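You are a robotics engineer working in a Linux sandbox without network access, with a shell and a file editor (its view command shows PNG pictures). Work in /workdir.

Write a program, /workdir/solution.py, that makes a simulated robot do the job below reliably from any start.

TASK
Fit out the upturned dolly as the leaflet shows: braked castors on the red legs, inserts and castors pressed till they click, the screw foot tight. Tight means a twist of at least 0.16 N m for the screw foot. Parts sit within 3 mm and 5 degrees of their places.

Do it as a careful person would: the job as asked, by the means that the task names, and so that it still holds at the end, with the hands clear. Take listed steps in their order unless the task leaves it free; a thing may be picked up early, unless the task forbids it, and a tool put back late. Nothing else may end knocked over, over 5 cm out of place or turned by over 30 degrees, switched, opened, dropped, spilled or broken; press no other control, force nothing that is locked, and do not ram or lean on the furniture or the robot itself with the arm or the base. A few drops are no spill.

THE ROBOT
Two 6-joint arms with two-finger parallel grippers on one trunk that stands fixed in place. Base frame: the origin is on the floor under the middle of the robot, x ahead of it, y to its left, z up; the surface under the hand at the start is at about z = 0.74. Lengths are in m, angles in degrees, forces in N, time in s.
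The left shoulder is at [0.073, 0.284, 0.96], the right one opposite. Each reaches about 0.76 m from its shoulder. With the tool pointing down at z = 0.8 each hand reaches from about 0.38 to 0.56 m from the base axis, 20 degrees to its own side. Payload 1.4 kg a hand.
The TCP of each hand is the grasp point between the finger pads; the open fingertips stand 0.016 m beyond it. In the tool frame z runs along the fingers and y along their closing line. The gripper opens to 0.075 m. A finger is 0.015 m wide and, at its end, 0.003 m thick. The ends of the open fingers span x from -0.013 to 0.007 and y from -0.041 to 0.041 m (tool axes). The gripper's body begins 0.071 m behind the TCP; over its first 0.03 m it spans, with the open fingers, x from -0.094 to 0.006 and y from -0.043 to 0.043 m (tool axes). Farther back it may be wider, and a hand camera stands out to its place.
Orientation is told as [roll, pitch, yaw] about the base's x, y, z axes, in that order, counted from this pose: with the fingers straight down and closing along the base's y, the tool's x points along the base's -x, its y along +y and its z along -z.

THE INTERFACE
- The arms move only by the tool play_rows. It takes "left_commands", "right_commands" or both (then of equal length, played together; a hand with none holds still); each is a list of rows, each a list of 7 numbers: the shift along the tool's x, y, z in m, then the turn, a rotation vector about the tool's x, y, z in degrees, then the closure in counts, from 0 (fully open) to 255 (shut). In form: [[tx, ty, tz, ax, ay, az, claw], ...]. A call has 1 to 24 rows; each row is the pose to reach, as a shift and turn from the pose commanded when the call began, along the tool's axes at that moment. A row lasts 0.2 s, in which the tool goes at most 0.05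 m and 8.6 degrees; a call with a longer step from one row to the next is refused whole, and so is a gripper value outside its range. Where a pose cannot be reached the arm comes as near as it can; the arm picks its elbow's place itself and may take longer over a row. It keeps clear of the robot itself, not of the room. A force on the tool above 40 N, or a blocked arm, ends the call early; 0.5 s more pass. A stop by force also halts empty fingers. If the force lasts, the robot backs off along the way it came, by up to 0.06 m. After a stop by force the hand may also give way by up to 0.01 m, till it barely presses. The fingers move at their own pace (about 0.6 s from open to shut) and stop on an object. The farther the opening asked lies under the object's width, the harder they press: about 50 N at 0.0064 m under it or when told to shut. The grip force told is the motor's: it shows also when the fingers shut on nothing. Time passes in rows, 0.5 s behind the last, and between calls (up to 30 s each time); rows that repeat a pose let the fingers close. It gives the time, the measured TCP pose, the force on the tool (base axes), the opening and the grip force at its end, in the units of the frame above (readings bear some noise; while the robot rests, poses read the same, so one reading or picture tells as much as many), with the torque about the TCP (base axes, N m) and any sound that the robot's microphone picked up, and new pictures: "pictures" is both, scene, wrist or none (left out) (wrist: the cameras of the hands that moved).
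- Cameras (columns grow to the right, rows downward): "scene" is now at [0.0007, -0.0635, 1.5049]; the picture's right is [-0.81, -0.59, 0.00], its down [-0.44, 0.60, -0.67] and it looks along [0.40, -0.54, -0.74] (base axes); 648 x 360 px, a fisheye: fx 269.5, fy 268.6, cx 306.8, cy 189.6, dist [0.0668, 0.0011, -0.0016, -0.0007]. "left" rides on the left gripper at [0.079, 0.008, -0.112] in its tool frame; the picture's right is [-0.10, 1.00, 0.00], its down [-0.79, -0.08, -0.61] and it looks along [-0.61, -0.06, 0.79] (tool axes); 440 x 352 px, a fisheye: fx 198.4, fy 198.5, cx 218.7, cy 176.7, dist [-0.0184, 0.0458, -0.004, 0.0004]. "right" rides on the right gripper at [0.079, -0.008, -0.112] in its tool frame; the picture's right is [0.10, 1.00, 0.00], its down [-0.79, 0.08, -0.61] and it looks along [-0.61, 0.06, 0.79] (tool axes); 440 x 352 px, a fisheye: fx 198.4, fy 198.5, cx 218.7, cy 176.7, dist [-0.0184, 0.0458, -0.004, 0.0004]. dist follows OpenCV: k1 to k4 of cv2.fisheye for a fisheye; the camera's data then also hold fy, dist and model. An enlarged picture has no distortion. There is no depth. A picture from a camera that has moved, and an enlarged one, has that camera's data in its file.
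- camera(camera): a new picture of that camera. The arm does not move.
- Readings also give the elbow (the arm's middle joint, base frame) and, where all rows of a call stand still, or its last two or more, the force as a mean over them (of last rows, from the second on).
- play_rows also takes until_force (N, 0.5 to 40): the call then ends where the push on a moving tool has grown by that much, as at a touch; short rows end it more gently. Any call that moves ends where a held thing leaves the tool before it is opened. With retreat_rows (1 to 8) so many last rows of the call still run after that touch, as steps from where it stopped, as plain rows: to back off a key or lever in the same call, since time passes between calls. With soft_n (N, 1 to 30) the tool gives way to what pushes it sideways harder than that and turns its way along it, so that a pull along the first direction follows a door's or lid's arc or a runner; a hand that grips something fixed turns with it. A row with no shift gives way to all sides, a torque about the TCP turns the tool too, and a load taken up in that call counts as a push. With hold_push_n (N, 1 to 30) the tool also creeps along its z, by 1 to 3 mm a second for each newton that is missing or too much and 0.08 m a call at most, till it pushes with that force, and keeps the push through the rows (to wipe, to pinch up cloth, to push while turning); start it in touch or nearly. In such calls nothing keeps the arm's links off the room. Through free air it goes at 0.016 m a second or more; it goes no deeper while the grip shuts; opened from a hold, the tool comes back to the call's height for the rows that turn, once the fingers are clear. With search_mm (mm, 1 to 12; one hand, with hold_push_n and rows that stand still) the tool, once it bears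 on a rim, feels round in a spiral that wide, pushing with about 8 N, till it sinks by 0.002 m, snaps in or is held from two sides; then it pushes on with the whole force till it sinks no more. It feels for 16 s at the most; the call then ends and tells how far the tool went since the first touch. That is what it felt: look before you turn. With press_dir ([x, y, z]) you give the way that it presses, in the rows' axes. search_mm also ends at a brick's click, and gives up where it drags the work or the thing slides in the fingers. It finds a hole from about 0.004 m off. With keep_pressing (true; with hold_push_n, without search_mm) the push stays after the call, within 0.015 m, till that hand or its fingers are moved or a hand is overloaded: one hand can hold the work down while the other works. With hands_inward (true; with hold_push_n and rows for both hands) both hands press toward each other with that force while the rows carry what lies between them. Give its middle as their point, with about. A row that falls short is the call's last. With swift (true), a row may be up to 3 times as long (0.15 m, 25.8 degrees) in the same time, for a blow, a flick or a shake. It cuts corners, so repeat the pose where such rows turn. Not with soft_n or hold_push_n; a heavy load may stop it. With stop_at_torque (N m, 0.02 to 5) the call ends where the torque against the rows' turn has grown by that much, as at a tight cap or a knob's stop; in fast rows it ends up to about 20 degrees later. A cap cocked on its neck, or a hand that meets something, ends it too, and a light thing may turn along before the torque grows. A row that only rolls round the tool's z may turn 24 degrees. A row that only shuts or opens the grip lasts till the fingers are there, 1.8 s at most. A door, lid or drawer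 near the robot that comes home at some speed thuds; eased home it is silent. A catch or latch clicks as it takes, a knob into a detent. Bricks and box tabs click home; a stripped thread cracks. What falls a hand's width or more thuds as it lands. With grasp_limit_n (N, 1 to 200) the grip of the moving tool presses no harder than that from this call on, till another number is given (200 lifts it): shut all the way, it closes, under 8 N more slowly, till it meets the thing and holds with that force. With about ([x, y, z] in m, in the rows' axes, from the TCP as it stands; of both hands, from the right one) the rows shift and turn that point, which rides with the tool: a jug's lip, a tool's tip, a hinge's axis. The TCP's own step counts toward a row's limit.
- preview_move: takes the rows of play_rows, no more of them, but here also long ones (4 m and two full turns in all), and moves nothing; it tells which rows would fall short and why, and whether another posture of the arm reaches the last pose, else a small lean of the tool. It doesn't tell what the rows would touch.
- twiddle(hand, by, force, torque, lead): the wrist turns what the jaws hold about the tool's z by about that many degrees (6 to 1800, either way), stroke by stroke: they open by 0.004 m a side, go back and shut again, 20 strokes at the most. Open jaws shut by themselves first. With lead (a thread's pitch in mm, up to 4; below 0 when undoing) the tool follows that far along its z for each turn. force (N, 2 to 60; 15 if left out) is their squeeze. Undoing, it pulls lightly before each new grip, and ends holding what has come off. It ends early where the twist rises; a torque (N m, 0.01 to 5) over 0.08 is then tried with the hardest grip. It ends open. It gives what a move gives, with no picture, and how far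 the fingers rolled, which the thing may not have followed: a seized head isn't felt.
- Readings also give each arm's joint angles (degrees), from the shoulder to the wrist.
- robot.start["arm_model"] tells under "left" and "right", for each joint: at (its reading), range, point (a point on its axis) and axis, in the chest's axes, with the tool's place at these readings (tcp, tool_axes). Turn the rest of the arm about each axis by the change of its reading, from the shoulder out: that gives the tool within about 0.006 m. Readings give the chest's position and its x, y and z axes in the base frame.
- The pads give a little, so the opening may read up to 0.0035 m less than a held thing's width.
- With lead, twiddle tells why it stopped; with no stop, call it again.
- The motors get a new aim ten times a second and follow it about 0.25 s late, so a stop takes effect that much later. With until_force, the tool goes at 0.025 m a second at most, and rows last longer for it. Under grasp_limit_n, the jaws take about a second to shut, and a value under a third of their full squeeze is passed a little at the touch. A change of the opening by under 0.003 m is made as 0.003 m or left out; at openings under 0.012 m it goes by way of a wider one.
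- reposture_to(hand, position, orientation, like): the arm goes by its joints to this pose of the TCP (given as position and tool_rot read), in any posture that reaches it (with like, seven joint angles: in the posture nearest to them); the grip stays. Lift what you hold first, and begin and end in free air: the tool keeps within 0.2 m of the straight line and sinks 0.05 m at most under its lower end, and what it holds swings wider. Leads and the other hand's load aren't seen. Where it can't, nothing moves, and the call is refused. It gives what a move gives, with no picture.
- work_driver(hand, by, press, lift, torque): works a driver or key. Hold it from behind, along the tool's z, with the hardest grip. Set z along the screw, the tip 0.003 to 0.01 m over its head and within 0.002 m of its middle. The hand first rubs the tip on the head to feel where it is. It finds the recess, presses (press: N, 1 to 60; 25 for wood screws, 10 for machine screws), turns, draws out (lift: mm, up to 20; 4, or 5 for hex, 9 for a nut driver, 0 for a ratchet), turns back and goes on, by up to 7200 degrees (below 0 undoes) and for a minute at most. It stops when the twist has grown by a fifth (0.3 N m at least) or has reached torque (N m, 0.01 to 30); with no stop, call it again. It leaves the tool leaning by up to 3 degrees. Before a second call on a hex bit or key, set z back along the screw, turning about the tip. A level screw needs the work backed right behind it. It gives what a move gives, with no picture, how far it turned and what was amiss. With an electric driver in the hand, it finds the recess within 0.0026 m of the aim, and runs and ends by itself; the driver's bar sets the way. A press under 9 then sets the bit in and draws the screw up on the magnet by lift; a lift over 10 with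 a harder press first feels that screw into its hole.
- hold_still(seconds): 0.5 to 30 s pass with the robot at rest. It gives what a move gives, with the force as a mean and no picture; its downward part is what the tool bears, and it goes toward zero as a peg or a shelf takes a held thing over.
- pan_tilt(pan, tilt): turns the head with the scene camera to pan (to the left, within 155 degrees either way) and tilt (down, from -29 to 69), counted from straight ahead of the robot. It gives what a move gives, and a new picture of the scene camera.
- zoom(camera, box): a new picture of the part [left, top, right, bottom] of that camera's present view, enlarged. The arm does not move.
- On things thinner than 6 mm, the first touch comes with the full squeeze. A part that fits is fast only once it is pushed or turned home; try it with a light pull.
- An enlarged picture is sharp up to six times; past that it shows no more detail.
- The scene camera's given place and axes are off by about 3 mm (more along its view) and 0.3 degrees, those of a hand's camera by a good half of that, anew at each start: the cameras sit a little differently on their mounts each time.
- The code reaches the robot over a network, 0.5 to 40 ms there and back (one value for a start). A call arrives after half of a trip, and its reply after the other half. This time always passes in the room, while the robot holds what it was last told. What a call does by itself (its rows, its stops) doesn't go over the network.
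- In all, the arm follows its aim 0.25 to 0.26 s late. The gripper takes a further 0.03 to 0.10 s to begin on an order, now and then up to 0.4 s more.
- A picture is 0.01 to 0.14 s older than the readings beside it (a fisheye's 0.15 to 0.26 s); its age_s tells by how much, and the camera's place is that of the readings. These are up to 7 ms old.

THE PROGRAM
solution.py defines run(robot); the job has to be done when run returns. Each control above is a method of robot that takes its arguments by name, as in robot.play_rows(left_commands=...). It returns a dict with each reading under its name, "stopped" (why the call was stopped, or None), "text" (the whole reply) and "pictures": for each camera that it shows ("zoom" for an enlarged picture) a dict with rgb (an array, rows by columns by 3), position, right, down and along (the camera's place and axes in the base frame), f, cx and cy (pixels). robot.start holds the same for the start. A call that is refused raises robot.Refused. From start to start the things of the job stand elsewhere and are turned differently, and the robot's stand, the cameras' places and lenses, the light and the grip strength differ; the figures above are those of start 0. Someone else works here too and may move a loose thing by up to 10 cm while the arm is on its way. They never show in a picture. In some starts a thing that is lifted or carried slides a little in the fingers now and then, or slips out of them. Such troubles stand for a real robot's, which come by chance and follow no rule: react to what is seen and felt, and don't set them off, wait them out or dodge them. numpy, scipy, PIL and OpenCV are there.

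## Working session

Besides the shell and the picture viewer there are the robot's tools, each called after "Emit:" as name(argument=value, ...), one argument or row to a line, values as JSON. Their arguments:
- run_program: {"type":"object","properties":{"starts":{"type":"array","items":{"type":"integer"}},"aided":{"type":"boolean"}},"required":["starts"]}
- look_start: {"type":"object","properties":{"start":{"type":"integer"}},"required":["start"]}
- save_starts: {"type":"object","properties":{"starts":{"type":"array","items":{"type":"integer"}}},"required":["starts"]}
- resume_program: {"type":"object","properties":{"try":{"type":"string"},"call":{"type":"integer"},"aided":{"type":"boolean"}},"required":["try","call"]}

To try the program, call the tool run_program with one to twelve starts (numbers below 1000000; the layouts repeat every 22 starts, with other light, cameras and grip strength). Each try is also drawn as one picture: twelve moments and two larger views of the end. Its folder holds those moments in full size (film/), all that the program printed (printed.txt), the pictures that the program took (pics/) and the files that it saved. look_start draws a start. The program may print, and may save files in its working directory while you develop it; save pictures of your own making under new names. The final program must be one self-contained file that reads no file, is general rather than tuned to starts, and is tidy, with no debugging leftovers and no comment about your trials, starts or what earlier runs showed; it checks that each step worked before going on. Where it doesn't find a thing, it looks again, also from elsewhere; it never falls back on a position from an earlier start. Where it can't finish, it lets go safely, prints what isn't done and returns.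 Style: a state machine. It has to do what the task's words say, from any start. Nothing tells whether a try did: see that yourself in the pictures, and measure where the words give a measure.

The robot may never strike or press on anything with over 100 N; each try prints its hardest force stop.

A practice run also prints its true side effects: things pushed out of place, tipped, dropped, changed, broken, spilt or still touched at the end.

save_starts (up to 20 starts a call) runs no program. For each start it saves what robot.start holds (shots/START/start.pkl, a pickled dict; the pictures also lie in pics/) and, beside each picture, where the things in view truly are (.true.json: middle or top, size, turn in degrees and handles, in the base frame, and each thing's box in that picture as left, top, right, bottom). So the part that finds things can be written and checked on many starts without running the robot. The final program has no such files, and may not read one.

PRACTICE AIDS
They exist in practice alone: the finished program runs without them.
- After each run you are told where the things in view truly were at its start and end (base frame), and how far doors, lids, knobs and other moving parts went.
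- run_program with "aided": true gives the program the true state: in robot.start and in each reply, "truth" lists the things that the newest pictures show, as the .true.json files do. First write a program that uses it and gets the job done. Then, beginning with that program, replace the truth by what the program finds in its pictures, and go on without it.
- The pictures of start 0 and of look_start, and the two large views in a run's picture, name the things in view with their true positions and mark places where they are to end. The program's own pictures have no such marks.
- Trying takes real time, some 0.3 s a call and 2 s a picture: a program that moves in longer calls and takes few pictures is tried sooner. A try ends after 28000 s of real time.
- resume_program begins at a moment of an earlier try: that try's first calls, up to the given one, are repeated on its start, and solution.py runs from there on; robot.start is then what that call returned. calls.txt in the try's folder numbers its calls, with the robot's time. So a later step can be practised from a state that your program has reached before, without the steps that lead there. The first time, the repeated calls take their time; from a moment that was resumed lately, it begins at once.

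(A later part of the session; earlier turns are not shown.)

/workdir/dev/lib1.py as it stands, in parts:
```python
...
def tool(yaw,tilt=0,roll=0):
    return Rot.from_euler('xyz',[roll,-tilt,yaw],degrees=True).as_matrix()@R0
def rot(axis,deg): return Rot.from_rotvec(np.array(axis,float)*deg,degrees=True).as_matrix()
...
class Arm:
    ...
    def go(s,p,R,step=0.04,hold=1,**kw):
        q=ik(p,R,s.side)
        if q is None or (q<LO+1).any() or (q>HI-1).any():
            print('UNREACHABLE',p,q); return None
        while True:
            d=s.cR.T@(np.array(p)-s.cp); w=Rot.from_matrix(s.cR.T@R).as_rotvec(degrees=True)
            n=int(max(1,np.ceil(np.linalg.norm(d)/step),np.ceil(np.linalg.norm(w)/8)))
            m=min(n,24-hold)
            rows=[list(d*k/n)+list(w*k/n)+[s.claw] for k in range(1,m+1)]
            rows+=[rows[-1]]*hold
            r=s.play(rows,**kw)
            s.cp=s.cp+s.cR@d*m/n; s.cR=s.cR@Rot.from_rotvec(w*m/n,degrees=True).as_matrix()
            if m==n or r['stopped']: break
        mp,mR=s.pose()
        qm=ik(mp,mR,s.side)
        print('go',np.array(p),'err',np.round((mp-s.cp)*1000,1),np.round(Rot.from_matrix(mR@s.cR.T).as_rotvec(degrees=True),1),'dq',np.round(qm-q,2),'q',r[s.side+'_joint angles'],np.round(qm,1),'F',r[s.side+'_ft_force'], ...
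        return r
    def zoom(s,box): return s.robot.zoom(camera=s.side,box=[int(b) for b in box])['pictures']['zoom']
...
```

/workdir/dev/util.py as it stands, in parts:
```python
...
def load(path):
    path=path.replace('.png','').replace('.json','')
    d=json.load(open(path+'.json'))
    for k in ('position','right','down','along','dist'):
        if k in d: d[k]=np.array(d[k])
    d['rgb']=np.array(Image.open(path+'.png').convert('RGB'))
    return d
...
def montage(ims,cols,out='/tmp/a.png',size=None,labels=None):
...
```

```bash
mkdir -p /workdir/src; cd /workdir/src; cat > a_geometry.py <<'EOF'
import itertools

import cv2
import numpy as np
from scipy.spatial import ConvexHull
from scipy.spatial.transform import Rotation

MM = 0.001
DEG = np.pi / 180
X, Y, Z = np.eye(3)


# ---------------------------------------------------------------- rigid poses (4 x 4 matrices)

def pose(position=(0, 0, 0), axes=None):
    T = np.eye(4)
    T[:3, 3] = position
    if axes is not None:
        T[:3, :3] = axes
    return T


def shift(x=0.0, y=0.0, z=0.0):
    return pose((x, y, z))


def turn(axis, degrees):
    return pose(axes=cv2.Rodrigues(np.asarray(axis, float) * degrees * DEG)[0])


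def inverse(T):
    return pose(-T[:3, :3].T @ T[:3, 3], T[:3, :3].T)


def carry(T, points):
    return np.asarray(points) @ T[:3, :3].T + T[:3, 3]


def to_pose(step):
    """The pose of a six-vector: a shift, then a rotation vector in radians."""
    return pose(step[:3], cv2.Rodrigues(np.array(step[3:], float))[0])


def to_step(T):
    return np.r_[T[:3, 3], Rotation.from_matrix(T[:3, :3]).as_rotvec()]


def apart(A, B):
    """Distance (m) and angle (degrees) between two poses."""
    step = to_step(inverse(A) @ B)
    return np.linalg.norm(step[:3]), np.linalg.norm(step[3:]) / DEG


def heading(T):
    return np.arctan2(T[1, 0], T[0, 0]) / DEG


def wrap(angle, period=360.0):
    return (angle + period / 2) % period - period / 2


def unit(v):
    return v / np.maximum(np.linalg.norm(v, axis=-1, keepdims=True), 1e-12)


def dot(a, b):
    return np.einsum("...i,...i->...", a, b)


def squared(axes):
    u, _, v = np.linalg.svd(axes)
    return u @ v


def belief(mm, degrees):
    """Information matrix of a pose that is known to so many millimetres and degrees, axis by axis."""
    return np.diag(np.r_[np.broadcast_to(mm, 3) * MM, np.broadcast_to(degrees, 3) * DEG] ** -2.0)
EOF
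cat > b_vision.py <<'EOF'


# ---------------------------------------------------------------- pictures and the fitting of shapes

class View:
    """A picture with its lens and the pose of its camera."""

    def __init__(self, picture, camera=None):
        self.rgb = np.ascontiguousarray(picture["rgb"])
        self.focal = np.array([picture["f"], picture.get("fy", picture["f"])], float)
        self.centre = np.array([picture["cx"], picture["cy"]], float)
        self.bend = np.array(picture["dist"], float) if picture.get("dist") is not None else None
        axes = squared(np.column_stack([picture["right"], picture["down"], picture["along"]]))
        self.camera = pose(picture["position"], axes) if camera is None else camera
        self.size = np.array(self.rgb.shape[1::-1])
        self.levels = {}

    def _stretch(self, angle):
        a, k = angle * angle, self.bend
        return 1 + a * (k[0] + a * (k[1] + a * (k[2] + a * k[3])))

    def pixels(self, points):
        local = (points - self.camera[:3, 3]) @ self.camera[:3, :3]
        if self.bend is None:
            scale = 1 / np.maximum(local[..., 2], 1e-4)
        else:
            radius = np.maximum(np.hypot(local[..., 0], local[..., 1]), 1e-9)
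            angle = np.arctan2(radius, local[..., 2])
            scale = angle * self._stretch(np.minimum(angle, 1.4)) / radius
        return self.centre + self.focal * local[..., :2] * scale[..., None]

    def rays(self, pixels):
        flat = (np.asarray(pixels, float) - self.centre) / self.focal
        radius = np.maximum(np.linalg.norm(flat, axis=-1, keepdims=True), 1e-9)
        angle = np.arctan(radius)
        if self.bend is not None:
            for _ in range(8):
                angle = radius / self._stretch(angle)
        return np.concatenate([flat / radius * np.sin(angle), np.cos(angle)], -1) @ self.camera[:3, :3].T

    def at_height(self, pixels, z):
        rays, eye = self.rays(pixels), self.camera[:3, 3]
        return eye + rays * (z - eye[2]) / np.minimum(rays[..., 2:], -1e-3)

    def shows(self, pixels, border=3):
        inside = np.all((pixels >= border) & (pixels <= self.size - 1 - border), axis=-1)
        if self.bend is not None:
            inside &= np.linalg.norm((pixels - self.centre) / self.focal, axis=-1) < 1.1
        return inside

    def sample(self, pixels, blur):
        """Colours between the pixels of the smoothed picture."""
        if blur not in self.levels:
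            self.levels[blur] = cv2.GaussianBlur(self.rgb.astype(np.float32), (0, 0), blur)
        pixels = pixels.astype(np.float32)
        return cv2.remap(self.levels[blur], pixels[..., 0], pixels[..., 1], cv2.INTER_LINEAR,
                         borderMode=cv2.BORDER_REPLICATE)


# How the logarithm of a colour differs from that of its surroundings.
TINTS = {"blue": (-0.5, 0.0, 0.5), "red": (0.55, -0.55, 0.0), "yellow": (0.2, 0.25, -0.45),
         "black": (-0.3, -0.2, -0.1), "white": (-0.3, 0.2, 0.9), "grey": (-1.3, 0.0, 1.3),
         "light": (0.2, 0.2, 0.2), "wood": (1.5, -0.6, -1.1)}


class Solid:
    """A convex body, less an optional convex hole."""

    def __init__(self, corners, tint=None, hole=None, grow=0.0):
        self.corners, self.tint, self.hole, self.grow = np.asarray(corners, float), tint, hole, grow
        self.planes = np.unique(ConvexHull(self.corners).equations.round(6), axis=0)

    def moved(self, T, grow=None):
        other = Solid.__new__(Solid)
        other.corners, other.tint = carry(T, self.corners), self.tint
        other.planes, other.grow = self.planes @ inverse(T), self.grow if grow is None else grow
        other.hole = self.hole and self.hole.moved(T)
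        return other

    def span(self, eye, rays):
        """Where rays enter and leave, in units of the rays."""
        slope = rays @ self.planes[:, :3].T
        slope[np.abs(slope) < 1e-12] = 1e-12
        t = -(self.planes[:, :3] @ eye + self.planes[:, 3] - self.grow) / slope
        return np.where(slope < 0, t, -np.inf).max(1), np.where(slope > 0, t, np.inf).min(1)

    def first_hit(self, eye, rays):
        enter, leave = self.span(eye, rays)
        if self.hole is not None:
            start, end = self.hole.span(eye, rays)
            enter = np.where((start <= enter) & (enter < end), end, enter)
        return np.where((enter < leave) & (enter > 0), enter, np.inf)

    def distance(self, points):
        """A lower bound of the points' distance, negative inside."""
        return (points @ self.planes[:, :3].T + self.planes[:, 3]).max(-1)


def section(half, radius, spacing):
    """Points, outward normals and tangents round a rectangle with rounded corners."""
    core = np.broadcast_to(half, 2) - radius
    points, normals = [], []
    for k, sign in enumerate(((1, 1), (-1, 1), (-1, -1), (1, -1))):
        corner = core * sign
        count = int(round(radius * np.pi / 2 / spacing))
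        for angle in (k + (np.arange(count) + 0.5) / max(count, 1)) * np.pi / 2:
            normals.append((np.cos(angle), np.sin(angle)))
            points.append(corner + radius * np.array(normals[-1]))
        normal = np.array([np.cos((k + 1) * np.pi / 2), np.sin((k + 1) * np.pi / 2)])
        along = np.array([-normal[1], normal[0]])
        length = 2 * core[k % 2]
        count = int(round(length / spacing))
        for s in (np.arange(count) + 0.5) / max(count, 1):
            normals.append(normal)
            points.append(corner + radius * normal + along * length * s)
    points, normals = (np.pad(np.array(a), ((0, 0), (0, 1))) for a in (points, normals))
    return points, normals, np.cross(Z, normals)


def prism(rings):
    """Corners of a body with the given (z, half width, corner radius) sections."""
    corners = []
    for z, half, radius in rings:
        count = 4 if radius > 4 * MM else 1
        for k, sign in enumerate(((1, 1), (-1, 1), (-1, -1), (1, -1))):
            for angle in (k + np.arange(count + 1) / count) * np.pi / 2:
                corner = (np.broadcast_to(half, 2) - radius) * sign
                corners.append((corner[0] + radius * np.cos(angle), corner[1] + radius * np.sin(angle), z))
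    return np.array(corners)


class Shape:
    """A rigid thing as the camera sees it: convex solids, and points along its edges.

    An edge point has a tangent, the normals of the two faces that meet there, a rounding radius, the tint
    of its outline, and the tint of its first face against the second where both are seen."""

    def __init__(self, spacing=2 * MM):
        self.spacing, self.solids, self.rows, self.tints = spacing, [], [], []

    def edge(self, T, points, tangents, first, second, radius, tint, crease=None):
        n = len(points)
        vectors = [np.broadcast_to(v, (n, 3)) @ T[:3, :3].T for v in (tangents, first, second)]
        keys = [np.broadcast_to(TINTS.get(name, (0, 0, 0)), (n, 3)) for name in (tint, crease)]
        self.rows.append(np.column_stack([carry(T, points), *vectors, *keys, np.full(n, radius)]))
        self.tints += [tint] * n

    def line(self, T, a, b, first, second, radius, tint, crease=None):
        a, b = np.asarray(a, float), np.asarray(b, float)
        count = max(1, int(round(np.linalg.norm(b - a) / self.spacing)))
        points = a + (b - a) * (np.arange(count)[:, None] + 0.5) / count
        self.edge(T, points, unit(b - a), first, second, radius, tint, crease)

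    def body(self, T, profile, tint, ends=(True, True), soft=0.0, hole=None, crease=None):
        """A convex body along z through (z, half width, corner radius) sections, its rims rounded by soft."""
        self.solids.append(Solid(prism(profile), tint, hole and Solid(prism(hole)), -0.35 * MM).moved(T))
        slopes = [unit(np.array([b[0] - a[0], np.mean(a[1]) - np.mean(b[1])]))
                  for a, b in zip(profile, profile[1:])]
        slopes = [np.array([0.0, -1.0])] + slopes + [np.array([0.0, 1.0])]
        for k, (z, half, radius) in enumerate(profile):
            last = k == len(profile) - 1
            if (k == 0 and not ends[0]) or (last and not ends[1]):
                continue
            points, normals, tangents = section(half, radius, self.spacing)
            lower, upper = (normals * s[0] + Z * s[1] for s in slopes[k:k + 2])
            core = points + Z * z - soft * (lower + upper) / (1 + dot(lower, upper))[:, None]
            self.edge(T, core, tangents, upper, lower, soft, tint, crease if last else None)
        for (z0, half, radius), (z1, other, _) in zip(profile, profile[1:]):
            if np.allclose(half, other):
                for sx, sy in itertools.product((-1, 1), repeat=2):
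                    x, y = (np.broadcast_to(half, 2) - radius) * (sx, sy)
                    self.line(T, (x, y, z0), (x, y, z1), sx * X, sy * Y, radius, tint)
        return self

    def mouth(self, T, half, radius, tint, crease, flare=0.0):
        """The rim of a hole that opens toward z; flare is the slope of the face round it."""
        points, normals, tangents = section(half, radius, self.spacing)
        self.edge(T, points, tangents, unit(Z - flare * normals), -normals, 0.0, tint, crease)
        return self

    def outline(self, T, view, blockers):
        """The edge points that a view shows of the shape at pose T, in the shape's frame.

        Gives the points, their pixels, the directions across the edges in the picture and the tints."""
        if len(self.rows) > 1:
            self.rows = [np.vstack(self.rows)]
        rows = self.rows[0]
        back = inverse(T)
        eye = carry(back, view.camera[:3, 3])
        core, tangent, first, second = (rows[:, k:k + 3] for k in (0, 3, 6, 9))
        radius = rows[:, 18:]
        sight = eye - core
        facing = dot(first, sight) > radius[:, 0], dot(second, sight) > radius[:, 0]
        creased = facing[0] & facing[1] & rows[:, 15:18].any(1)
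        across = sight - tangent * dot(sight, tangent)[:, None]
        lean = radius / np.maximum(np.linalg.norm(across, axis=1, keepdims=True), 1e-6)
        out = unit(np.cross(tangent, sight))
        out *= np.sign(dot(out, np.where(creased[:, None], second - first, first + second)))[:, None]
        normal = np.where(creased[:, None], unit(first + second),
                          out * np.sqrt(np.maximum(1 - lean ** 2, 0)) + unit(across) * lean)
        points = core + radius * normal
        pixels = view.pixels(carry(T, points))
        steep = np.abs(dot(tangent, unit(sight))) < 0.97
        keep = np.flatnonzero(((facing[0] != facing[1]) | creased) & steep & view.shows(pixels))
        points, pixels, out, tangent, creased = (a[keep] for a in (points, pixels, out, tangent, creased))
        tints = np.array(self.tints, object)[keep]
        keys = np.where(creased[:, None], rows[keep, 15:18], rows[keep, 12:15])
        seen = np.ones(len(keep), bool)
        rays, beside = points - eye, points + out * 0.8 * MM - eye
        for solid in self.solids + [s.moved(back) for s in blockers]:
            seen &= solid.first_hit(eye, rays) > 0.997
            if solid.tint is not None:
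                alike = np.flatnonzero((tints == solid.tint) & ~creased & seen)
                seen[alike] = np.isinf(solid.first_hit(eye, beside[alike]))
        points, pixels, out, tangent, keys = (a[seen] for a in (points, pixels, out, tangent, keys))
        along = unit(view.pixels(carry(T, points + tangent * 1e-4)) - pixels)
        normals = along[:, ::-1] * (1, -1)
        normals *= np.sign(dot(normals, view.pixels(carry(T, points + out * 1e-4)) - pixels))[:, None]
        return points, pixels, normals, keys


def edge_profiles(view, pixels, normals, keys, reach):
    """Contrast of the expected tint across each edge point, within reach pixels."""
    stride = 0.5 if reach <= 5 else 1.0 if reach <= 14 else 2.0
    blur = 0.6 if reach <= 5 else stride
    pad = 3 if stride < 1 else 2
    count = int(np.ceil(reach / stride))
    offsets = np.arange(-count - pad, count + pad + 1) * stride
    grid = pixels[:, None] + offsets[:, None] * normals[:, None]
    side = 1.5 * (normals[:, ::-1] * (1, -1))[:, None]
    colours = sum(view.sample(grid + k * side, blur) for k in (-1, 0, 1)) / 3
    tone = dot(np.log(colours + 6.0), keys[:, None])
    contrast = tone[:, :-2 * pad] - tone[:, 2 * pad:]
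    return offsets[pad:-pad], np.where(view.shows(grid[:, pad:-pad], 1), contrast, 0.0), colours


def find_edges(view, pixels, normals, keys, reach):
    """Offset in pixels and strength (0 to 1) of the likeliest edge near each point."""
    offsets, contrast, colours = edge_profiles(view, pixels, normals, keys, reach)
    peak = np.zeros(contrast.shape, bool)
    peak[:, 1:-1] = (contrast[:, 1:-1] >= contrast[:, :-2]) & (contrast[:, 1:-1] > contrast[:, 2:])
    strength = np.clip((contrast - 0.04) / 0.16, 0, 1) * peak
    best = np.argmax(strength * (contrast + 0.1) * np.exp(-0.7 * (offsets / reach) ** 2), axis=1)
    rows = np.arange(len(best))
    pad = (colours.shape[1] - len(offsets)) // 2
    window = colours[rows[:, None], best[:, None] + np.arange(2 * pad + 1)]
    fall = np.maximum(-np.diff(dot(window, (window[:, 0] - window[:, -1])[:, None]), axis=1), 0) ** 2 + 1e-9
    middle = fall @ (np.arange(2 * pad) - pad + 0.5) / fall.sum(1)
    return offsets[best] + middle * (offsets[1] - offsets[0]), strength[rows, best]


class Fit:
    """The outcome of a fit: pose, its information matrix, and how much of the outline was found."""

    def __init__(self, T, information, found, expected, error):
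        self.T, self.information, self.found, self.error = T, information, found, error
        self.share = found / max(expected, 1)

    def good(self, share=0.55, found=25):
        return self.share >= share and self.found >= found


def edge_system(shape, T, view, blockers, reach):
    """Edge offsets in pixels, their strengths and their derivatives by a step of the shape."""
    points, pixels, normals, keys = shape.outline(T, view, blockers)
    if len(points) == 0:
        return np.zeros(0), np.zeros(0), np.zeros((0, 6)), np.zeros(0)
    world = carry(T, points)
    slope = np.column_stack([dot(view.pixels(world + 1e-5 * T[:3, k]) - pixels, normals) / 1e-5
                             for k in range(3)])
    scale = np.linalg.norm(slope, axis=1) * MM
    offsets, strength = find_edges(view, pixels, normals, keys, max(2.5, reach * np.median(scale)))
    return offsets, strength, np.column_stack([slope, np.cross(points, slope)]), scale


def fit_shape(shape, guess, views, prior, reaches=(4, 2, 1, 0.6), blockers=(), start=None):
    """Pose of a shape from its edges in some views; reaches are the shrinking search widths in mm."""
    T = guess if start is None else start
    for reach in reaches:
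        parts = [edge_system(shape, T, view, blockers, reach) for view in views]
        offsets, strength, slopes, scale = (np.concatenate(a) for a in zip(*parts))
        noise = np.hypot(0.3, 0.12 * scale)
        width = np.maximum(0.4 * reach * scale, 2.0 * noise)
        pull = to_step(inverse(T) @ guess)
        step = np.zeros(6)
        for k in range(6):
            misses = offsets - slopes @ step
            weights = strength / (1 + (misses / width / (2 if k == 0 else 1)) ** 2) ** 2 / (8 * noise ** 2)
            information = slopes.T @ (slopes * weights[:, None])
            step = np.linalg.solve(information + prior, slopes.T @ (weights * offsets) + prior @ pull)
        T = T @ to_pose(step)
    misses = np.abs(offsets - slopes @ step)
    hits = (strength > 0.3) & (misses < np.maximum(1.0, 0.4 * scale))
    error = float(np.sqrt(np.mean((misses / scale)[hits] ** 2))) if hits.any() else np.inf
    return Fit(T, information, int(hits.sum()), len(hits), error)


def slide_to_match(shape, T, view, blockers, reach):
    """The shape's pose after the swing about the camera (up to reach pixels) that best lays it on the picture."""
    points, pixels, normals, keys = shape.outline(T, view, blockers)
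    if len(points) < 10:
        return T
    offsets, contrast, _ = edge_profiles(view, pixels, normals, keys, 1.42 * reach)
    strength = np.clip(contrast / 0.25, 0, 1)
    stride = offsets[1] - offsets[0]
    line = np.arange(-reach, reach + stride / 2, stride)
    moves = np.stack(np.meshgrid(line, line), -1).reshape(-1, 2)
    index = np.clip(np.rint((normals @ moves.T - offsets[0]) / stride).astype(int), 0, len(offsets) - 1)
    score = np.take_along_axis(strength, index, 1).sum(0) * (1 - 0.1 * dot(moves, moves) / reach ** 2)
    middle = pixels.mean(0)
    a, b = view.rays([middle, middle + moves[score.argmax()]])
    eye = view.camera[:3, 3]
    return pose(eye) @ to_pose(np.r_[0, 0, 0, np.cross(a, b)]) @ pose(-eye) @ T
EOF
cd ../dev; cat > dv.py <<'EOF'
import sys,glob,pickle,time
from util import *
for f in sorted(glob.glob('/workdir/src/[a-y]_*.py')):
    exec(compile(open(f).read(),f,'exec'),globals())
def overlay(view,items,blockers=(),scale=2,gamma=0.6,crop=None):
    im=(255*(view.rgb/255.)**gamma).astype(np.uint8)
    im=cv2.resize(im,None,fx=scale,fy=scale,interpolation=cv2.INTER_CUBIC)
    for shape,T in items:
        pts,pix,nrm,keys=shape.outline(T,view,blockers)
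        if not len(pts): continue
        off,st=find_edges(view,pix,nrm,keys,3)
        for u,o,s in zip(pix,off,st):
            c=(0,255,0) if s>.3 and abs(o)<1 else (255,255,0) if s>.3 else (255,0,255)
            cv2.circle(im,tuple(np.int32(((u+.5)*scale-.5)*16)),16,c,-1,cv2.LINE_AA,4)
    if crop: im=im[int(crop[1]*scale):int(crop[3]*scale),int(crop[0]*scale):int(crop[2]*scale)]
    return im
EOF
cat > m1.py <<'EOF'
from dv import *
P0=dict(L=160,ly=90,lx=125,H=55,cx=65,cw=11,ch=22,cz=12.5,br=10,bh=50,bi=5,S=12.5,r=2,wi=10.8,lS=12.5)
def dolly(P,spacing=3*MM):
    g={k:v*MM for k,v in P.items()}; s=Shape(spacing); S=g['S']; r=g['r']
    for sy in(-1,1):
        T=shift(0,sy*g['ly'],S)@turn(Y,90)
        s.body(T,[(-g['L'],S,r),(g['L'],S,r)],'blue',ends=(False,False))
        for sx in(-1,1):
            M=shift(sx*g['L'],sy*g['ly'],S)@turn(Y,90*sx)
            s.mouth(M,g['wi'],0.8*MM,'light','light')
            p,n,t=section(S,r,spacing); s.edge(M,p,t,n,Z,0,None,'blue')
            s.edge(M,p[n@(M[:3,:3].T@Z)>.9],t[n@(M[:3,:3].T@Z)>.9],n[n@(M[:3,:3].T@Z)>.9],Z,0,'blue')
            T=shift(sx*g['lx'],sy*g['ly'],0); c='red' if sx>0 else 'blue'
            s.body(T,[(2*S,g['lS'],r),(g['H'],g['lS'],r)],c,ends=(False,True))
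            s.mouth(T@shift(z=g['H']),g['wi'],0.8*MM,'light','light')
    for x in(-1,0,1):
        T=shift(x*g['cx'],0,g['cz'])@turn(X,90); h=(g['cw'],g['ch']/2)
        s.body(T,[(-g['ly']+S+3*MM,h,r),(g['ly']-S-3*MM,h,r)],'blue',ends=(False,False))
    s.body(np.eye(4),[(2*S,g['br'],g['br']),(g['bh'],g['br'],g['br'])],'light',ends=(False,True))
    s.mouth(shift(z=g['bh']),g['bi'],g['bi'],'light','light')
    return s
if __name__=='__main__':
    D=pickle.load(open('/workdir/runs/006_start1/cal.pkl','rb'))
    v=View(D['scene'][0][1]); s=dolly(P0)
    T=shift(.375,-.393,.74)@turn(Z,-90)
    t=time.time()
    f=fit_shape(s,T,[v],belief([20,20,1],[.3,.3,10]),(8,5,3,2,1,1)); print(to_step(f.T),f.share,f.found,f.error,time.time()-t)
    montage([overlay(v,[(s,f.T)],scale=2,crop=(50,80,600,560))],1)
EOF
rm -f /tmp/a.png; python3 m1.py
```

```text
[ 0.373  -0.392   0.7377 -0.0074  0.0017 -1.5692] 0.3064985451018429 316 0.2897093908280573 0.0814816951751709
```

View /tmp/a.png

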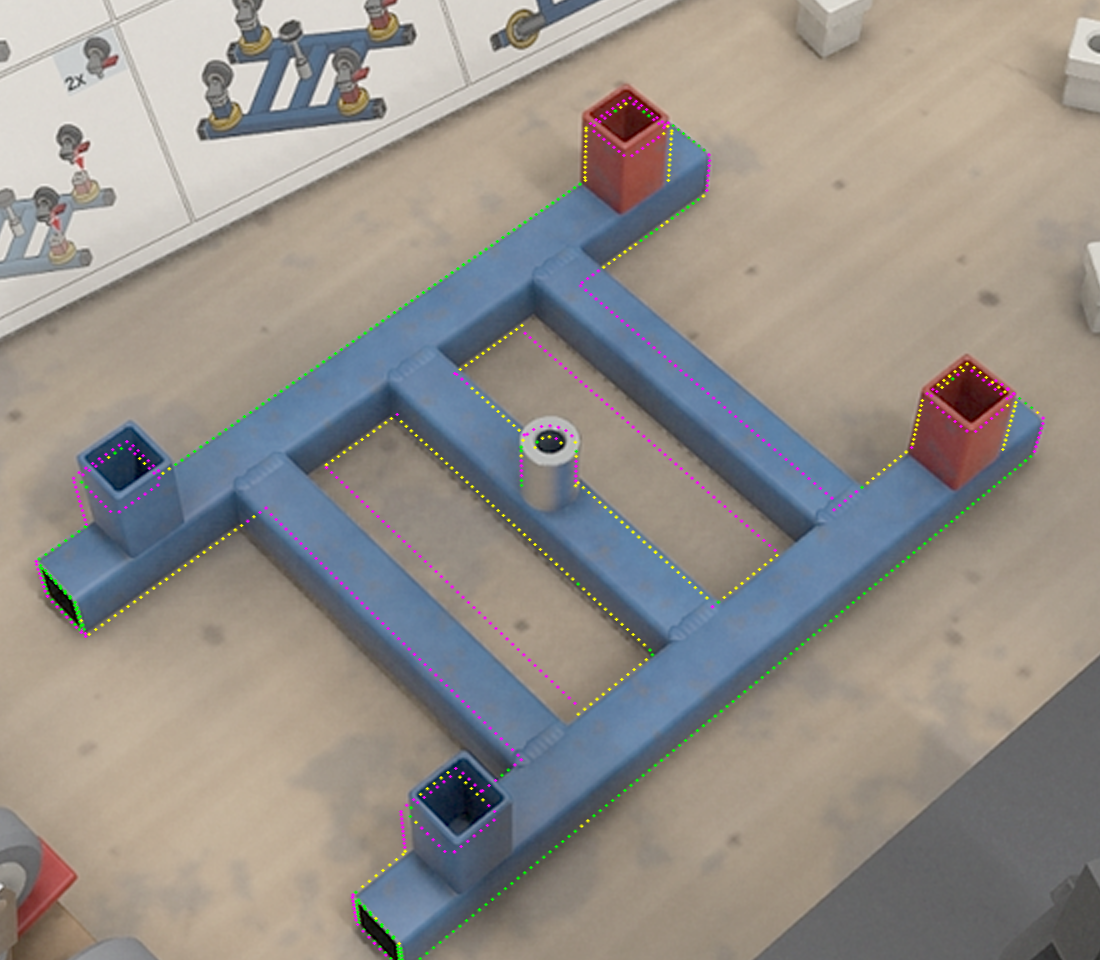

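```bash
cd /workdir/dev; cat > t4.py <<'EOF'
def run(robot):
    A=Arm(robot,'right')
    out=[]
    robot.pan_tilt(pan=-35,tilt=55)
    def shot():
        r=robot.camera(camera='scene'); P=r['pictures']['scene']
        p,R=A.pose(); c=p+R@[-0.02,0,-0.05]
        v=np.array([P['right'],P['down'],P['along']])@(c-P['position']); u=np.array([P['cx'],P['cy']])+P['f']*v[:2]/v[2]
        z=robot.zoom(camera='scene',box=[int(x) for x in (u[0]-50,u[1]-50,u[0]+50,u[1]+50)])['pictures']['zoom']
        out.append(dict(p=p,R=R,w=A.r['right_width'],scene=z,hand=A.r['pictures'].get('right')))
    A.go([0.3,-0.45,0.95],tool(0,20))
    A.go([0.45,-0.3,1.1],tool(0,90))
    A.go([0.48,-0.3,1.12],tool(0,120),pictures='wrist',hold=3); shot()
    R=tool(0,120)@rot([0,0,1],90); A.go([0.48,-0.3,1.12],R,pictures='wrist',hold=3); shot()
    R=tool(0,120)@rot([0,0,1],-90); A.go([0.48,-0.3,1.12],tool(0,120)); A.go([0.48,-0.3,1.12],R,pictures='wrist',hold=3); shot()
    A.claw=255; A.go([0.48,-0.3,1.12],R,pictures='wrist',hold=6); shot()
    A.go([0.48,-0.3,1.12],tool(0,120),pictures='wrist',hold=3); shot()
    hand=[]
    for c in (255,200,170,128,64,0):
        A.claw=c; r=A.go([0.48,-0.3,1.12],tool(0,120),pictures='wrist',hold=5); print(c,r['right_width'],r['right_finger_force'])
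        hand.append(dict(p=A.pose()[0],R=A.pose()[1],w=r['right_width'],raw=r['pictures']['right'],z=A.zoom([140,110,300,270])))
    pickle.dump(dict(out=out,hand=hand),open('grip.pkl','wb'))
EOF
cat lib1.py t4.py > ../solution.py
```

```text
(no output)
```

Emit:
run_program(
  starts=[1],
)

```text
start 1: the program crashed; ended at 6 s after 13 calls; force stops 0; side effects: none; picture: runs/007_start1/film.png
truly, at the start (base frame, m): end buffer middle [0.246, -0.753, 0.752], turned -110.0 degrees; bumper ring middle [0.236, -0.017, 0.748], turned -85.0 degrees; end buffer middle [0.301, -0.751, 0.752], turned 83.0 degrees; bumper ring middle [0.317, 0.023, 0.748], turned -83.0 degrees; end buffer middle [0.469, -0.767, 0.752], turned -92.0 degrees; bumper ring middle [0.424, 0.024, 0.748], turned -108.0 degrees; end buffer middle [0.475, -0.719, 0.752], turned 83.0 degrees; bumper ring middle [0.538, -0.011, 0.748], turned -83.0 degrees; leg insert middle [0.216, -0.692, 0.756], turned -112.0 degrees; plain castor middle [0.296, -0.13, 0.792], turned -87.0 degrees; leg insert middle [0.294, -0.626, 0.756], turned -125.0 degrees; plain castor middle [0.482, -0.122, 0.792], turned -87.0 degrees; leg insert middle [0.477, -0.652, 0.756], turned -99.0 degrees; braked castor middle [0.359, -0.131, 0.792], turned -87.0 degrees; leg insert middle [0.378, -0.71, 0.756], turned -59.0 degrees; braked castor middle [0.544, -0.122, 0.792], turned -87.0 degrees
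truly, at the end (base frame, m): bumper ring middle [0.236, -0.017, 0.748], turned -85.0 degrees; bumper ring middle [0.317, 0.023, 0.748], turned -83.0 degrees; end buffer middle [0.469, -0.767, 0.752], turned -92.0 degrees; bumper ring middle [0.424, 0.024, 0.748], turned -108.0 degrees; end buffer middle [0.475, -0.719, 0.752], turned 83.0 degrees; bumper ring middle [0.538, -0.011, 0.748], turned -83.0 degrees; plain castor middle [0.296, -0.13, 0.792], turned -87.0 degrees; plain castor middle [0.482, -0.122, 0.792], turned -87.0 degrees; leg insert middle [0.477, -0.652, 0.756], turned -99.0 degrees; braked castor middle [0.359, -0.131, 0.792], turned -87.0 degrees; braked castor middle [0.544, -0.122, 0.792], turned -87.0 degrees; screw foot middle [0.42, -0.114, 0.795], turned -177.0 degrees; dolly frame middle [0.37, -0.39, 0.772], turned -90.0 degrees; leaflet middle [0.653, -0.456, 0.873], turned -98.0 degrees; castor block middle [0.42, -0.114, 0.755], turned -87.0 degrees
go [ 0.3  -0.45  0.95] err [-1.4 -1.9  0.3] [-0.2  0.2 -0.1] dq [-0.33  0.04 -0.13  0.21 -0.18 -0.33] q [-34.0, -4.7, 0.0, 115.4, 52.6, 79.3, -32.4] [-34.1  -4.7 115.4  52.6 100.8 -32.5] F [0.8, -1.0, 0.4] None t 2.9
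go [ 0.45 -0.3   1.1 ] err [-0.7  1.6  0.9] [-0.1  0.   0.3] dq [ 0.21 -0.24 -0.1   0.35  0.09 -0.1 ] q [0.3, -26.6, 0.0, 142.1, -25.5, 90.1, -0.1] [  0.2 -26.5 142.  -25.5  90.1  -0.1] F [0.0, -1.9, 2.9] None t 5.4
UNREACHABLE [0.48, -0.3, 1.12] [  0.      -0.0947 151.3803 -91.2856  90.      -0.    ]
UNREACHABLE [0.48, -0.3, 1.12] [  -9.0585   14.4005  148.3569 -103.0698   97.8367   94.5577]
UNREACHABLE [0.48, -0.3, 1.12] [  0.      -0.0947 151.3803 -91.2856  90.      -0.    ]
UNREACHABLE [0.48, -0.3, 1.12] [   9.0585   14.4005  148.3569 -103.0698   82.1633  -94.5577]
UNREACHABLE [0.48, -0.3, 1.12] [   9.0585   14.4005  148.3569 -103.0698   82.1633  -94.5577]
UNREACHABLE [0.48, -0.3, 1.12] [  0.      -0.0947 151.3803 -91.2856  90.      -0.    ]
UNREACHABLE [0.48, -0.3, 1.12] [  0.      -0.0947 151.3803 -91.2856  90.      -0.    ]
Traceback (most recent call last):
  File "solution.py", line 87, in run
    A.claw=c; r=A.go([0.48,-0.3,1.12],tool(0,120),pictures='wrist',hold=5); print(c,r['right_width'],r['right_finger_force'])
                                                                                    ~^^^^^^^^^^^^^^^
TypeError: 'NoneType' object is not subscriptable
```

```bash
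cd /workdir/dev; sed -i 's/tool(0,120)/tool(0,90)/g; s/\[0.48,-0.3,1.12\]/[0.48,-0.2,1.12]/g; s/pan=-35,tilt=55/pan=-25,tilt=45/' t4.py; cat >> t4.py <<'EOF'
    r=robot.pan_tilt(pan=-40,tilt=55)
    A.go([0.2,-0.6,1.12],tool(-80,90))
    r=robot.camera(camera='scene')
    seen=set()
    for t in r['truth']:
        if t['name'] not in seen: seen.add(t['name']); print(t)
EOF
sed -i "s/^    print('go'/    if 0: print('go'/; s/^        print('go'/        if 0: print('go'/" lib1.py
cat lib1.py t4.py > ../solution.py
```

```text
(no output)
```

Emit:
run_program(
  starts=[1],
  aided=true,
)

```text
start 1: the program ran to its end; ended at 39 s after 34 calls; force stops 0; side effects: none; picture: runs/008_start1/film.png
truly, at the start (base frame, m): end buffer middle [0.246, -0.753, 0.752], turned -110.0 degrees; bumper ring middle [0.236, -0.017, 0.748], turned -85.0 degrees; end buffer middle [0.301, -0.751, 0.752], turned 83.0 degrees; bumper ring middle [0.317, 0.023, 0.748], turned -83.0 degrees; end buffer middle [0.469, -0.767, 0.752], turned -92.0 degrees; bumper ring middle [0.424, 0.024, 0.748], turned -108.0 degrees; end buffer middle [0.475, -0.719, 0.752], turned 83.0 degrees; bumper ring middle [0.538, -0.011, 0.748], turned -83.0 degrees; leg insert middle [0.216, -0.692, 0.756], turned -112.0 degrees; plain castor middle [0.296, -0.13, 0.792], turned -87.0 degrees; leg insert middle [0.294, -0.626, 0.756], turned -125.0 degrees; plain castor middle [0.482, -0.122, 0.792], turned -87.0 degrees; leg insert middle [0.477, -0.652, 0.756], turned -99.0 degrees; braked castor middle [0.359, -0.131, 0.792], turned -87.0 degrees; leg insert middle [0.378, -0.71, 0.756], turned -59.0 degrees; braked castor middle [0.544, -0.122, 0.792], turned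 -87.0 degrees
truly, at the end (base frame, m): bumper ring middle [0.236, -0.017, 0.748], turned -85.0 degrees; bumper ring middle [0.317, 0.023, 0.748], turned -83.0 degrees; end buffer middle [0.469, -0.767, 0.752], turned -92.0 degrees; bumper ring middle [0.424, 0.024, 0.748], turned -108.0 degrees; end buffer middle [0.475, -0.719, 0.752], turned 83.0 degrees; bumper ring middle [0.538, -0.011, 0.748], turned -83.0 degrees; plain castor middle [0.296, -0.13, 0.792], turned -87.0 degrees; leg insert middle [0.294, -0.626, 0.756], turned -125.0 degrees; plain castor middle [0.482, -0.122, 0.792], turned -87.0 degrees; leg insert middle [0.477, -0.652, 0.756], turned -99.0 degrees; braked castor middle [0.359, -0.131, 0.792], turned -87.0 degrees; leg insert middle [0.378, -0.71, 0.756], turned -59.0 degrees; braked castor middle [0.544, -0.122, 0.792], turned -87.0 degrees; screw foot middle [0.42, -0.114, 0.795], turned -177.0 degrees
255 0.0 44.9
200 0.016 0.0
170 0.0252 0.1
128 0.0371 0.2
64 0.0561 0.1
0 0.0751 0.1
{'name': 'bumper ring', 'centre': [0.236, -0.017, 0.748], 'size': [0.056, 0.056, 0.016], 'yaw': -85.0, 'tilt': 0, 'foot_top_z': [0.74, 0.756]}
{'name': 'end buffer', 'centre': [0.469, -0.767, 0.752], 'size': [0.03, 0.025, 0.025], 'yaw': -92.0, 'tilt': 0, 'foot_top_z': [0.74, 0.765]}
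{'name': 'plain castor', 'centre': [0.296, -0.13, 0.792], 'size': [0.057, 0.036, 0.089], 'yaw': -87.0, 'tilt': 0, 'foot_top_z': [0.748, 0.837]}
{'name': 'leg insert', 'centre': [0.294, -0.626, 0.756], 'size': [0.025, 0.025, 0.032], 'yaw': -125.0, 'tilt': 0, 'foot_top_z': [0.74, 0.772]}
{'name': 'braked castor', 'centre': [0.359, -0.131, 0.792], 'size': [0.064, 0.036, 0.089], 'yaw': -87.0, 'tilt': 0, 'foot_top_z': [0.748, 0.837]}
{'name': 'screw foot', 'centre': [0.42, -0.114, 0.795], 'size': [0.042, 0.042, 0.086], 'yaw': -177.0, 'tilt': 0, 'foot_top_z': [0.752, 0.838]}
```

```bash
cd /workdir/dev; rm -f /tmp/a.png; cat > g1.py <<'EOF'
from dv import *
D=pickle.load(open('/workdir/runs/008_start1/grip.pkl','rb'))
ims=[]
for k in (0,1,4):
    o=D['out'][k]; v=View(o['scene']); T=pose(o['p'],o['R'])
    # rectify on to the tool's plane
    a=np.arange(-0.12,0.10,0.0004); b=np.arange(-0.17,0.04,0.0004); A,B=np.meshgrid(a,b)
    P=np.stack([A,0*A,B],-1) if k==1 else np.stack([0*A-0.0,A,B],-1)
    im=v.sample(v.pixels(carry(T,P)),0.5); im=(255*(im/255)**.5).astype(np.uint8)
    for i,x in enumerate(a):
        if round(x*1e4)%200==0: im[::6,i]=(255,255,0); cv2.putText(im,str(round(x*1000)),(i-10,12),0,.35,(255,0,0))
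    for i,x in enumerate(b):
        if round(x*1e4)%200==0: im[i,::6]=(255,255,0); cv2.putText(im,str(round(x*1000)),(0,i),0,.35,(255,0,0))
    ims.append(im); print(carry(inverse(T),v.camera[:3,3]))
for k in (5,2,0):
    h=D['hand'][k]; ims.append(cv2.resize((255*(h['raw']['rgb']/255)**.5).astype(np.uint8),None,fx=1.25,fy=1.25))
montage(ims,3)
EOF
python3 g1.py
```

```text
[-0.3886  0.1686 -0.4526]
[ 0.1649  0.3878 -0.4512]
[-0.3892  0.1646 -0.4531]
```

View /tmp/a.png

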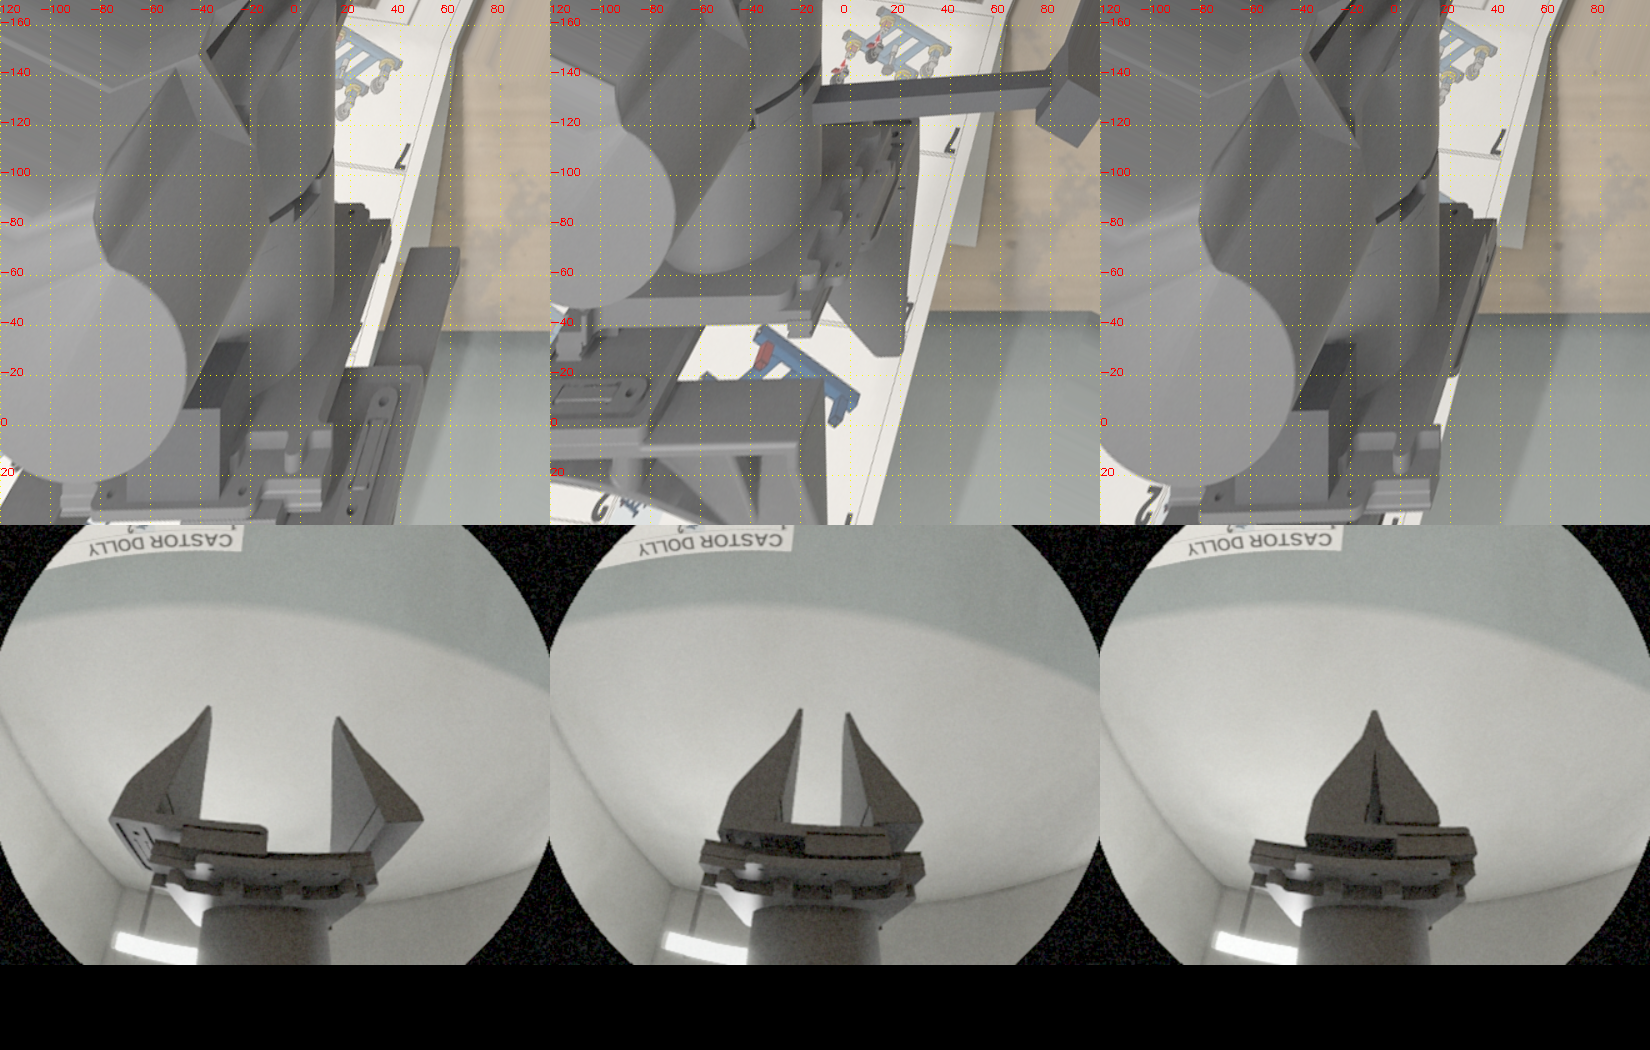

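```bash
cd /workdir/dev; cat > t4.py <<'EOF'
def run(robot):
    A=Arm(robot,'right')
    out=[]
    robot.pan_tilt(pan=-10,tilt=50)
    def shot():
        r=robot.camera(camera='scene'); P=r['pictures']['scene']
        p,R=A.pose(); c=p+R@[-0.02,0,-0.05]
        v=np.array([P['right'],P['down'],P['along']])@(c-P['position']); u=np.array([P['cx'],P['cy']])+P['f']*v[:2]/v[2]
        z=robot.zoom(camera='scene',box=[int(x) for x in (u[0]-60,u[1]-60,u[0]+60,u[1]+60)])['pictures']['zoom']
        out.append(dict(p=p,R=R,w=A.r['right_width'],scene=z))
    A.go([0.3,-0.45,0.95],tool(0,20))
    A.go([0.45,-0.3,1.1],tool(0,90))
    p=np.array([0.45,-0.0,1.1]); s=p-[0.02,0,1.5]; s/=np.linalg.norm(s)
    z=np.array([0.5,1,0.5]); z-=s*(z@s); z/=np.linalg.norm(z)
    R=np.stack([s,np.cross(z,s),z],1)
    A.go(p,R,hold=3); shot()
    A.claw=255; A.go(p,R,hold=5); shot()
    A.claw=0; A.go(p,R@rot([0,0,1],90),hold=3); shot()
    pickle.dump(dict(out=out),open('grip.pkl','wb'))
EOF
cat lib1.py t4.py > ../solution.py
```

```text
(no output)
```

Emit:
run_program(
  starts=[1],
)

```text
start 1: the program ran to its end; ended at 6 s after 9 calls; force stops 0; side effects: none; picture: runs/009_start1/film.png
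truly, at the start (base frame, m): end buffer middle [0.246, -0.753, 0.752], turned -110.0 degrees; bumper ring middle [0.236, -0.017, 0.748], turned -85.0 degrees; end buffer middle [0.301, -0.751, 0.752], turned 83.0 degrees; bumper ring middle [0.317, 0.023, 0.748], turned -83.0 degrees; end buffer middle [0.469, -0.767, 0.752], turned -92.0 degrees; bumper ring middle [0.424, 0.024, 0.748], turned -108.0 degrees; end buffer middle [0.475, -0.719, 0.752], turned 83.0 degrees; bumper ring middle [0.538, -0.011, 0.748], turned -83.0 degrees; leg insert middle [0.216, -0.692, 0.756], turned -112.0 degrees; plain castor middle [0.296, -0.13, 0.792], turned -87.0 degrees; leg insert middle [0.294, -0.626, 0.756], turned -125.0 degrees; plain castor middle [0.482, -0.122, 0.792], turned -87.0 degrees; leg insert middle [0.477, -0.652, 0.756], turned -99.0 degrees; braked castor middle [0.359, -0.131, 0.792], turned -87.0 degrees; leg insert middle [0.378, -0.71, 0.756], turned -59.0 degrees; braked castor middle [0.544, -0.122, 0.792], turned -87.0 degrees
truly, at the end (base frame, m): bumper ring middle [0.236, -0.017, 0.748], turned -85.0 degrees; bumper ring middle [0.317, 0.023, 0.748], turned -83.0 degrees; end buffer middle [0.469, -0.767, 0.752], turned -92.0 degrees; bumper ring middle [0.424, 0.024, 0.748], turned -108.0 degrees; end buffer middle [0.475, -0.719, 0.752], turned 83.0 degrees; bumper ring middle [0.538, -0.011, 0.748], turned -83.0 degrees; plain castor middle [0.296, -0.13, 0.792], turned -87.0 degrees; plain castor middle [0.482, -0.122, 0.792], turned -87.0 degrees; leg insert middle [0.477, -0.652, 0.756], turned -99.0 degrees; braked castor middle [0.359, -0.131, 0.792], turned -87.0 degrees; braked castor middle [0.544, -0.122, 0.792], turned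 -87.0 degrees; screw foot middle [0.42, -0.114, 0.795], turned -177.0 degrees; dolly frame middle [0.37, -0.39, 0.772], turned -90.0 degrees; leaflet middle [0.653, -0.456, 0.873], turned -98.0 degrees; castor block middle [0.42, -0.114, 0.755], turned -87.0 degrees
UNREACHABLE [ 0.45 -0.    1.1 ] [ 29.3134  18.2119 133.6246 -91.4778 121.3097 -24.8075]
UNREACHABLE [ 0.45 -0.    1.1 ] [ 29.3134  18.2119 133.6246 -91.4778 121.3097 -24.8075]
UNREACHABLE [ 0.45 -0.    1.1 ] [ 21.6813  26.2577 123.1361 -91.7491 127.8562  69.9646]
```

```bash
cd /workdir/dev; rm -f /tmp/a.png; cat > g1.py <<'EOF'
from dv import *
D=pickle.load(open('/workdir/runs/009_start1/grip.pkl','rb'))
ims=[]
for k in (0,1,2):
    o=D['out'][k]; v=View(o['scene']); T=pose(o['p'],o['R'])
    a=np.arange(-0.11,0.11,0.0004); b=np.arange(-0.17,0.04,0.0004); A,B=np.meshgrid(a,b)
    e=carry(inverse(T),v.camera[:3,3])
    P=np.stack([A,0*A+0.0375*np.sign(e[1]),B],-1) if k==2 else np.stack([0*A-0.02,A,B],-1)
    im=v.sample(v.pixels(carry(T,P)),0.5); im=(255*(im/255)**.5).astype(np.uint8)
    for i,x in enumerate(a):
        if round(x*1e4+1e-6)%200 in (0,): im[::6,i]=(255,255,0); cv2.putText(im,str(round(x*1000)),(i-10,12),0,.35,(255,0,0))
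    for i,x in enumerate(b):
        if round(x*1e4)%200==0: im[i,::6]=(255,255,0); cv2.putText(im,str(round(x*1000)),(0,i),0,.35,(255,0,0))
    ims.append(im); print(e)
montage(ims,3)
EOF
python3 g1.py
```

```text
[-0.4011  0.287  -0.419 ]
[-0.4011  0.287  -0.419 ]
[-0.4011  0.287  -0.419 ]
```

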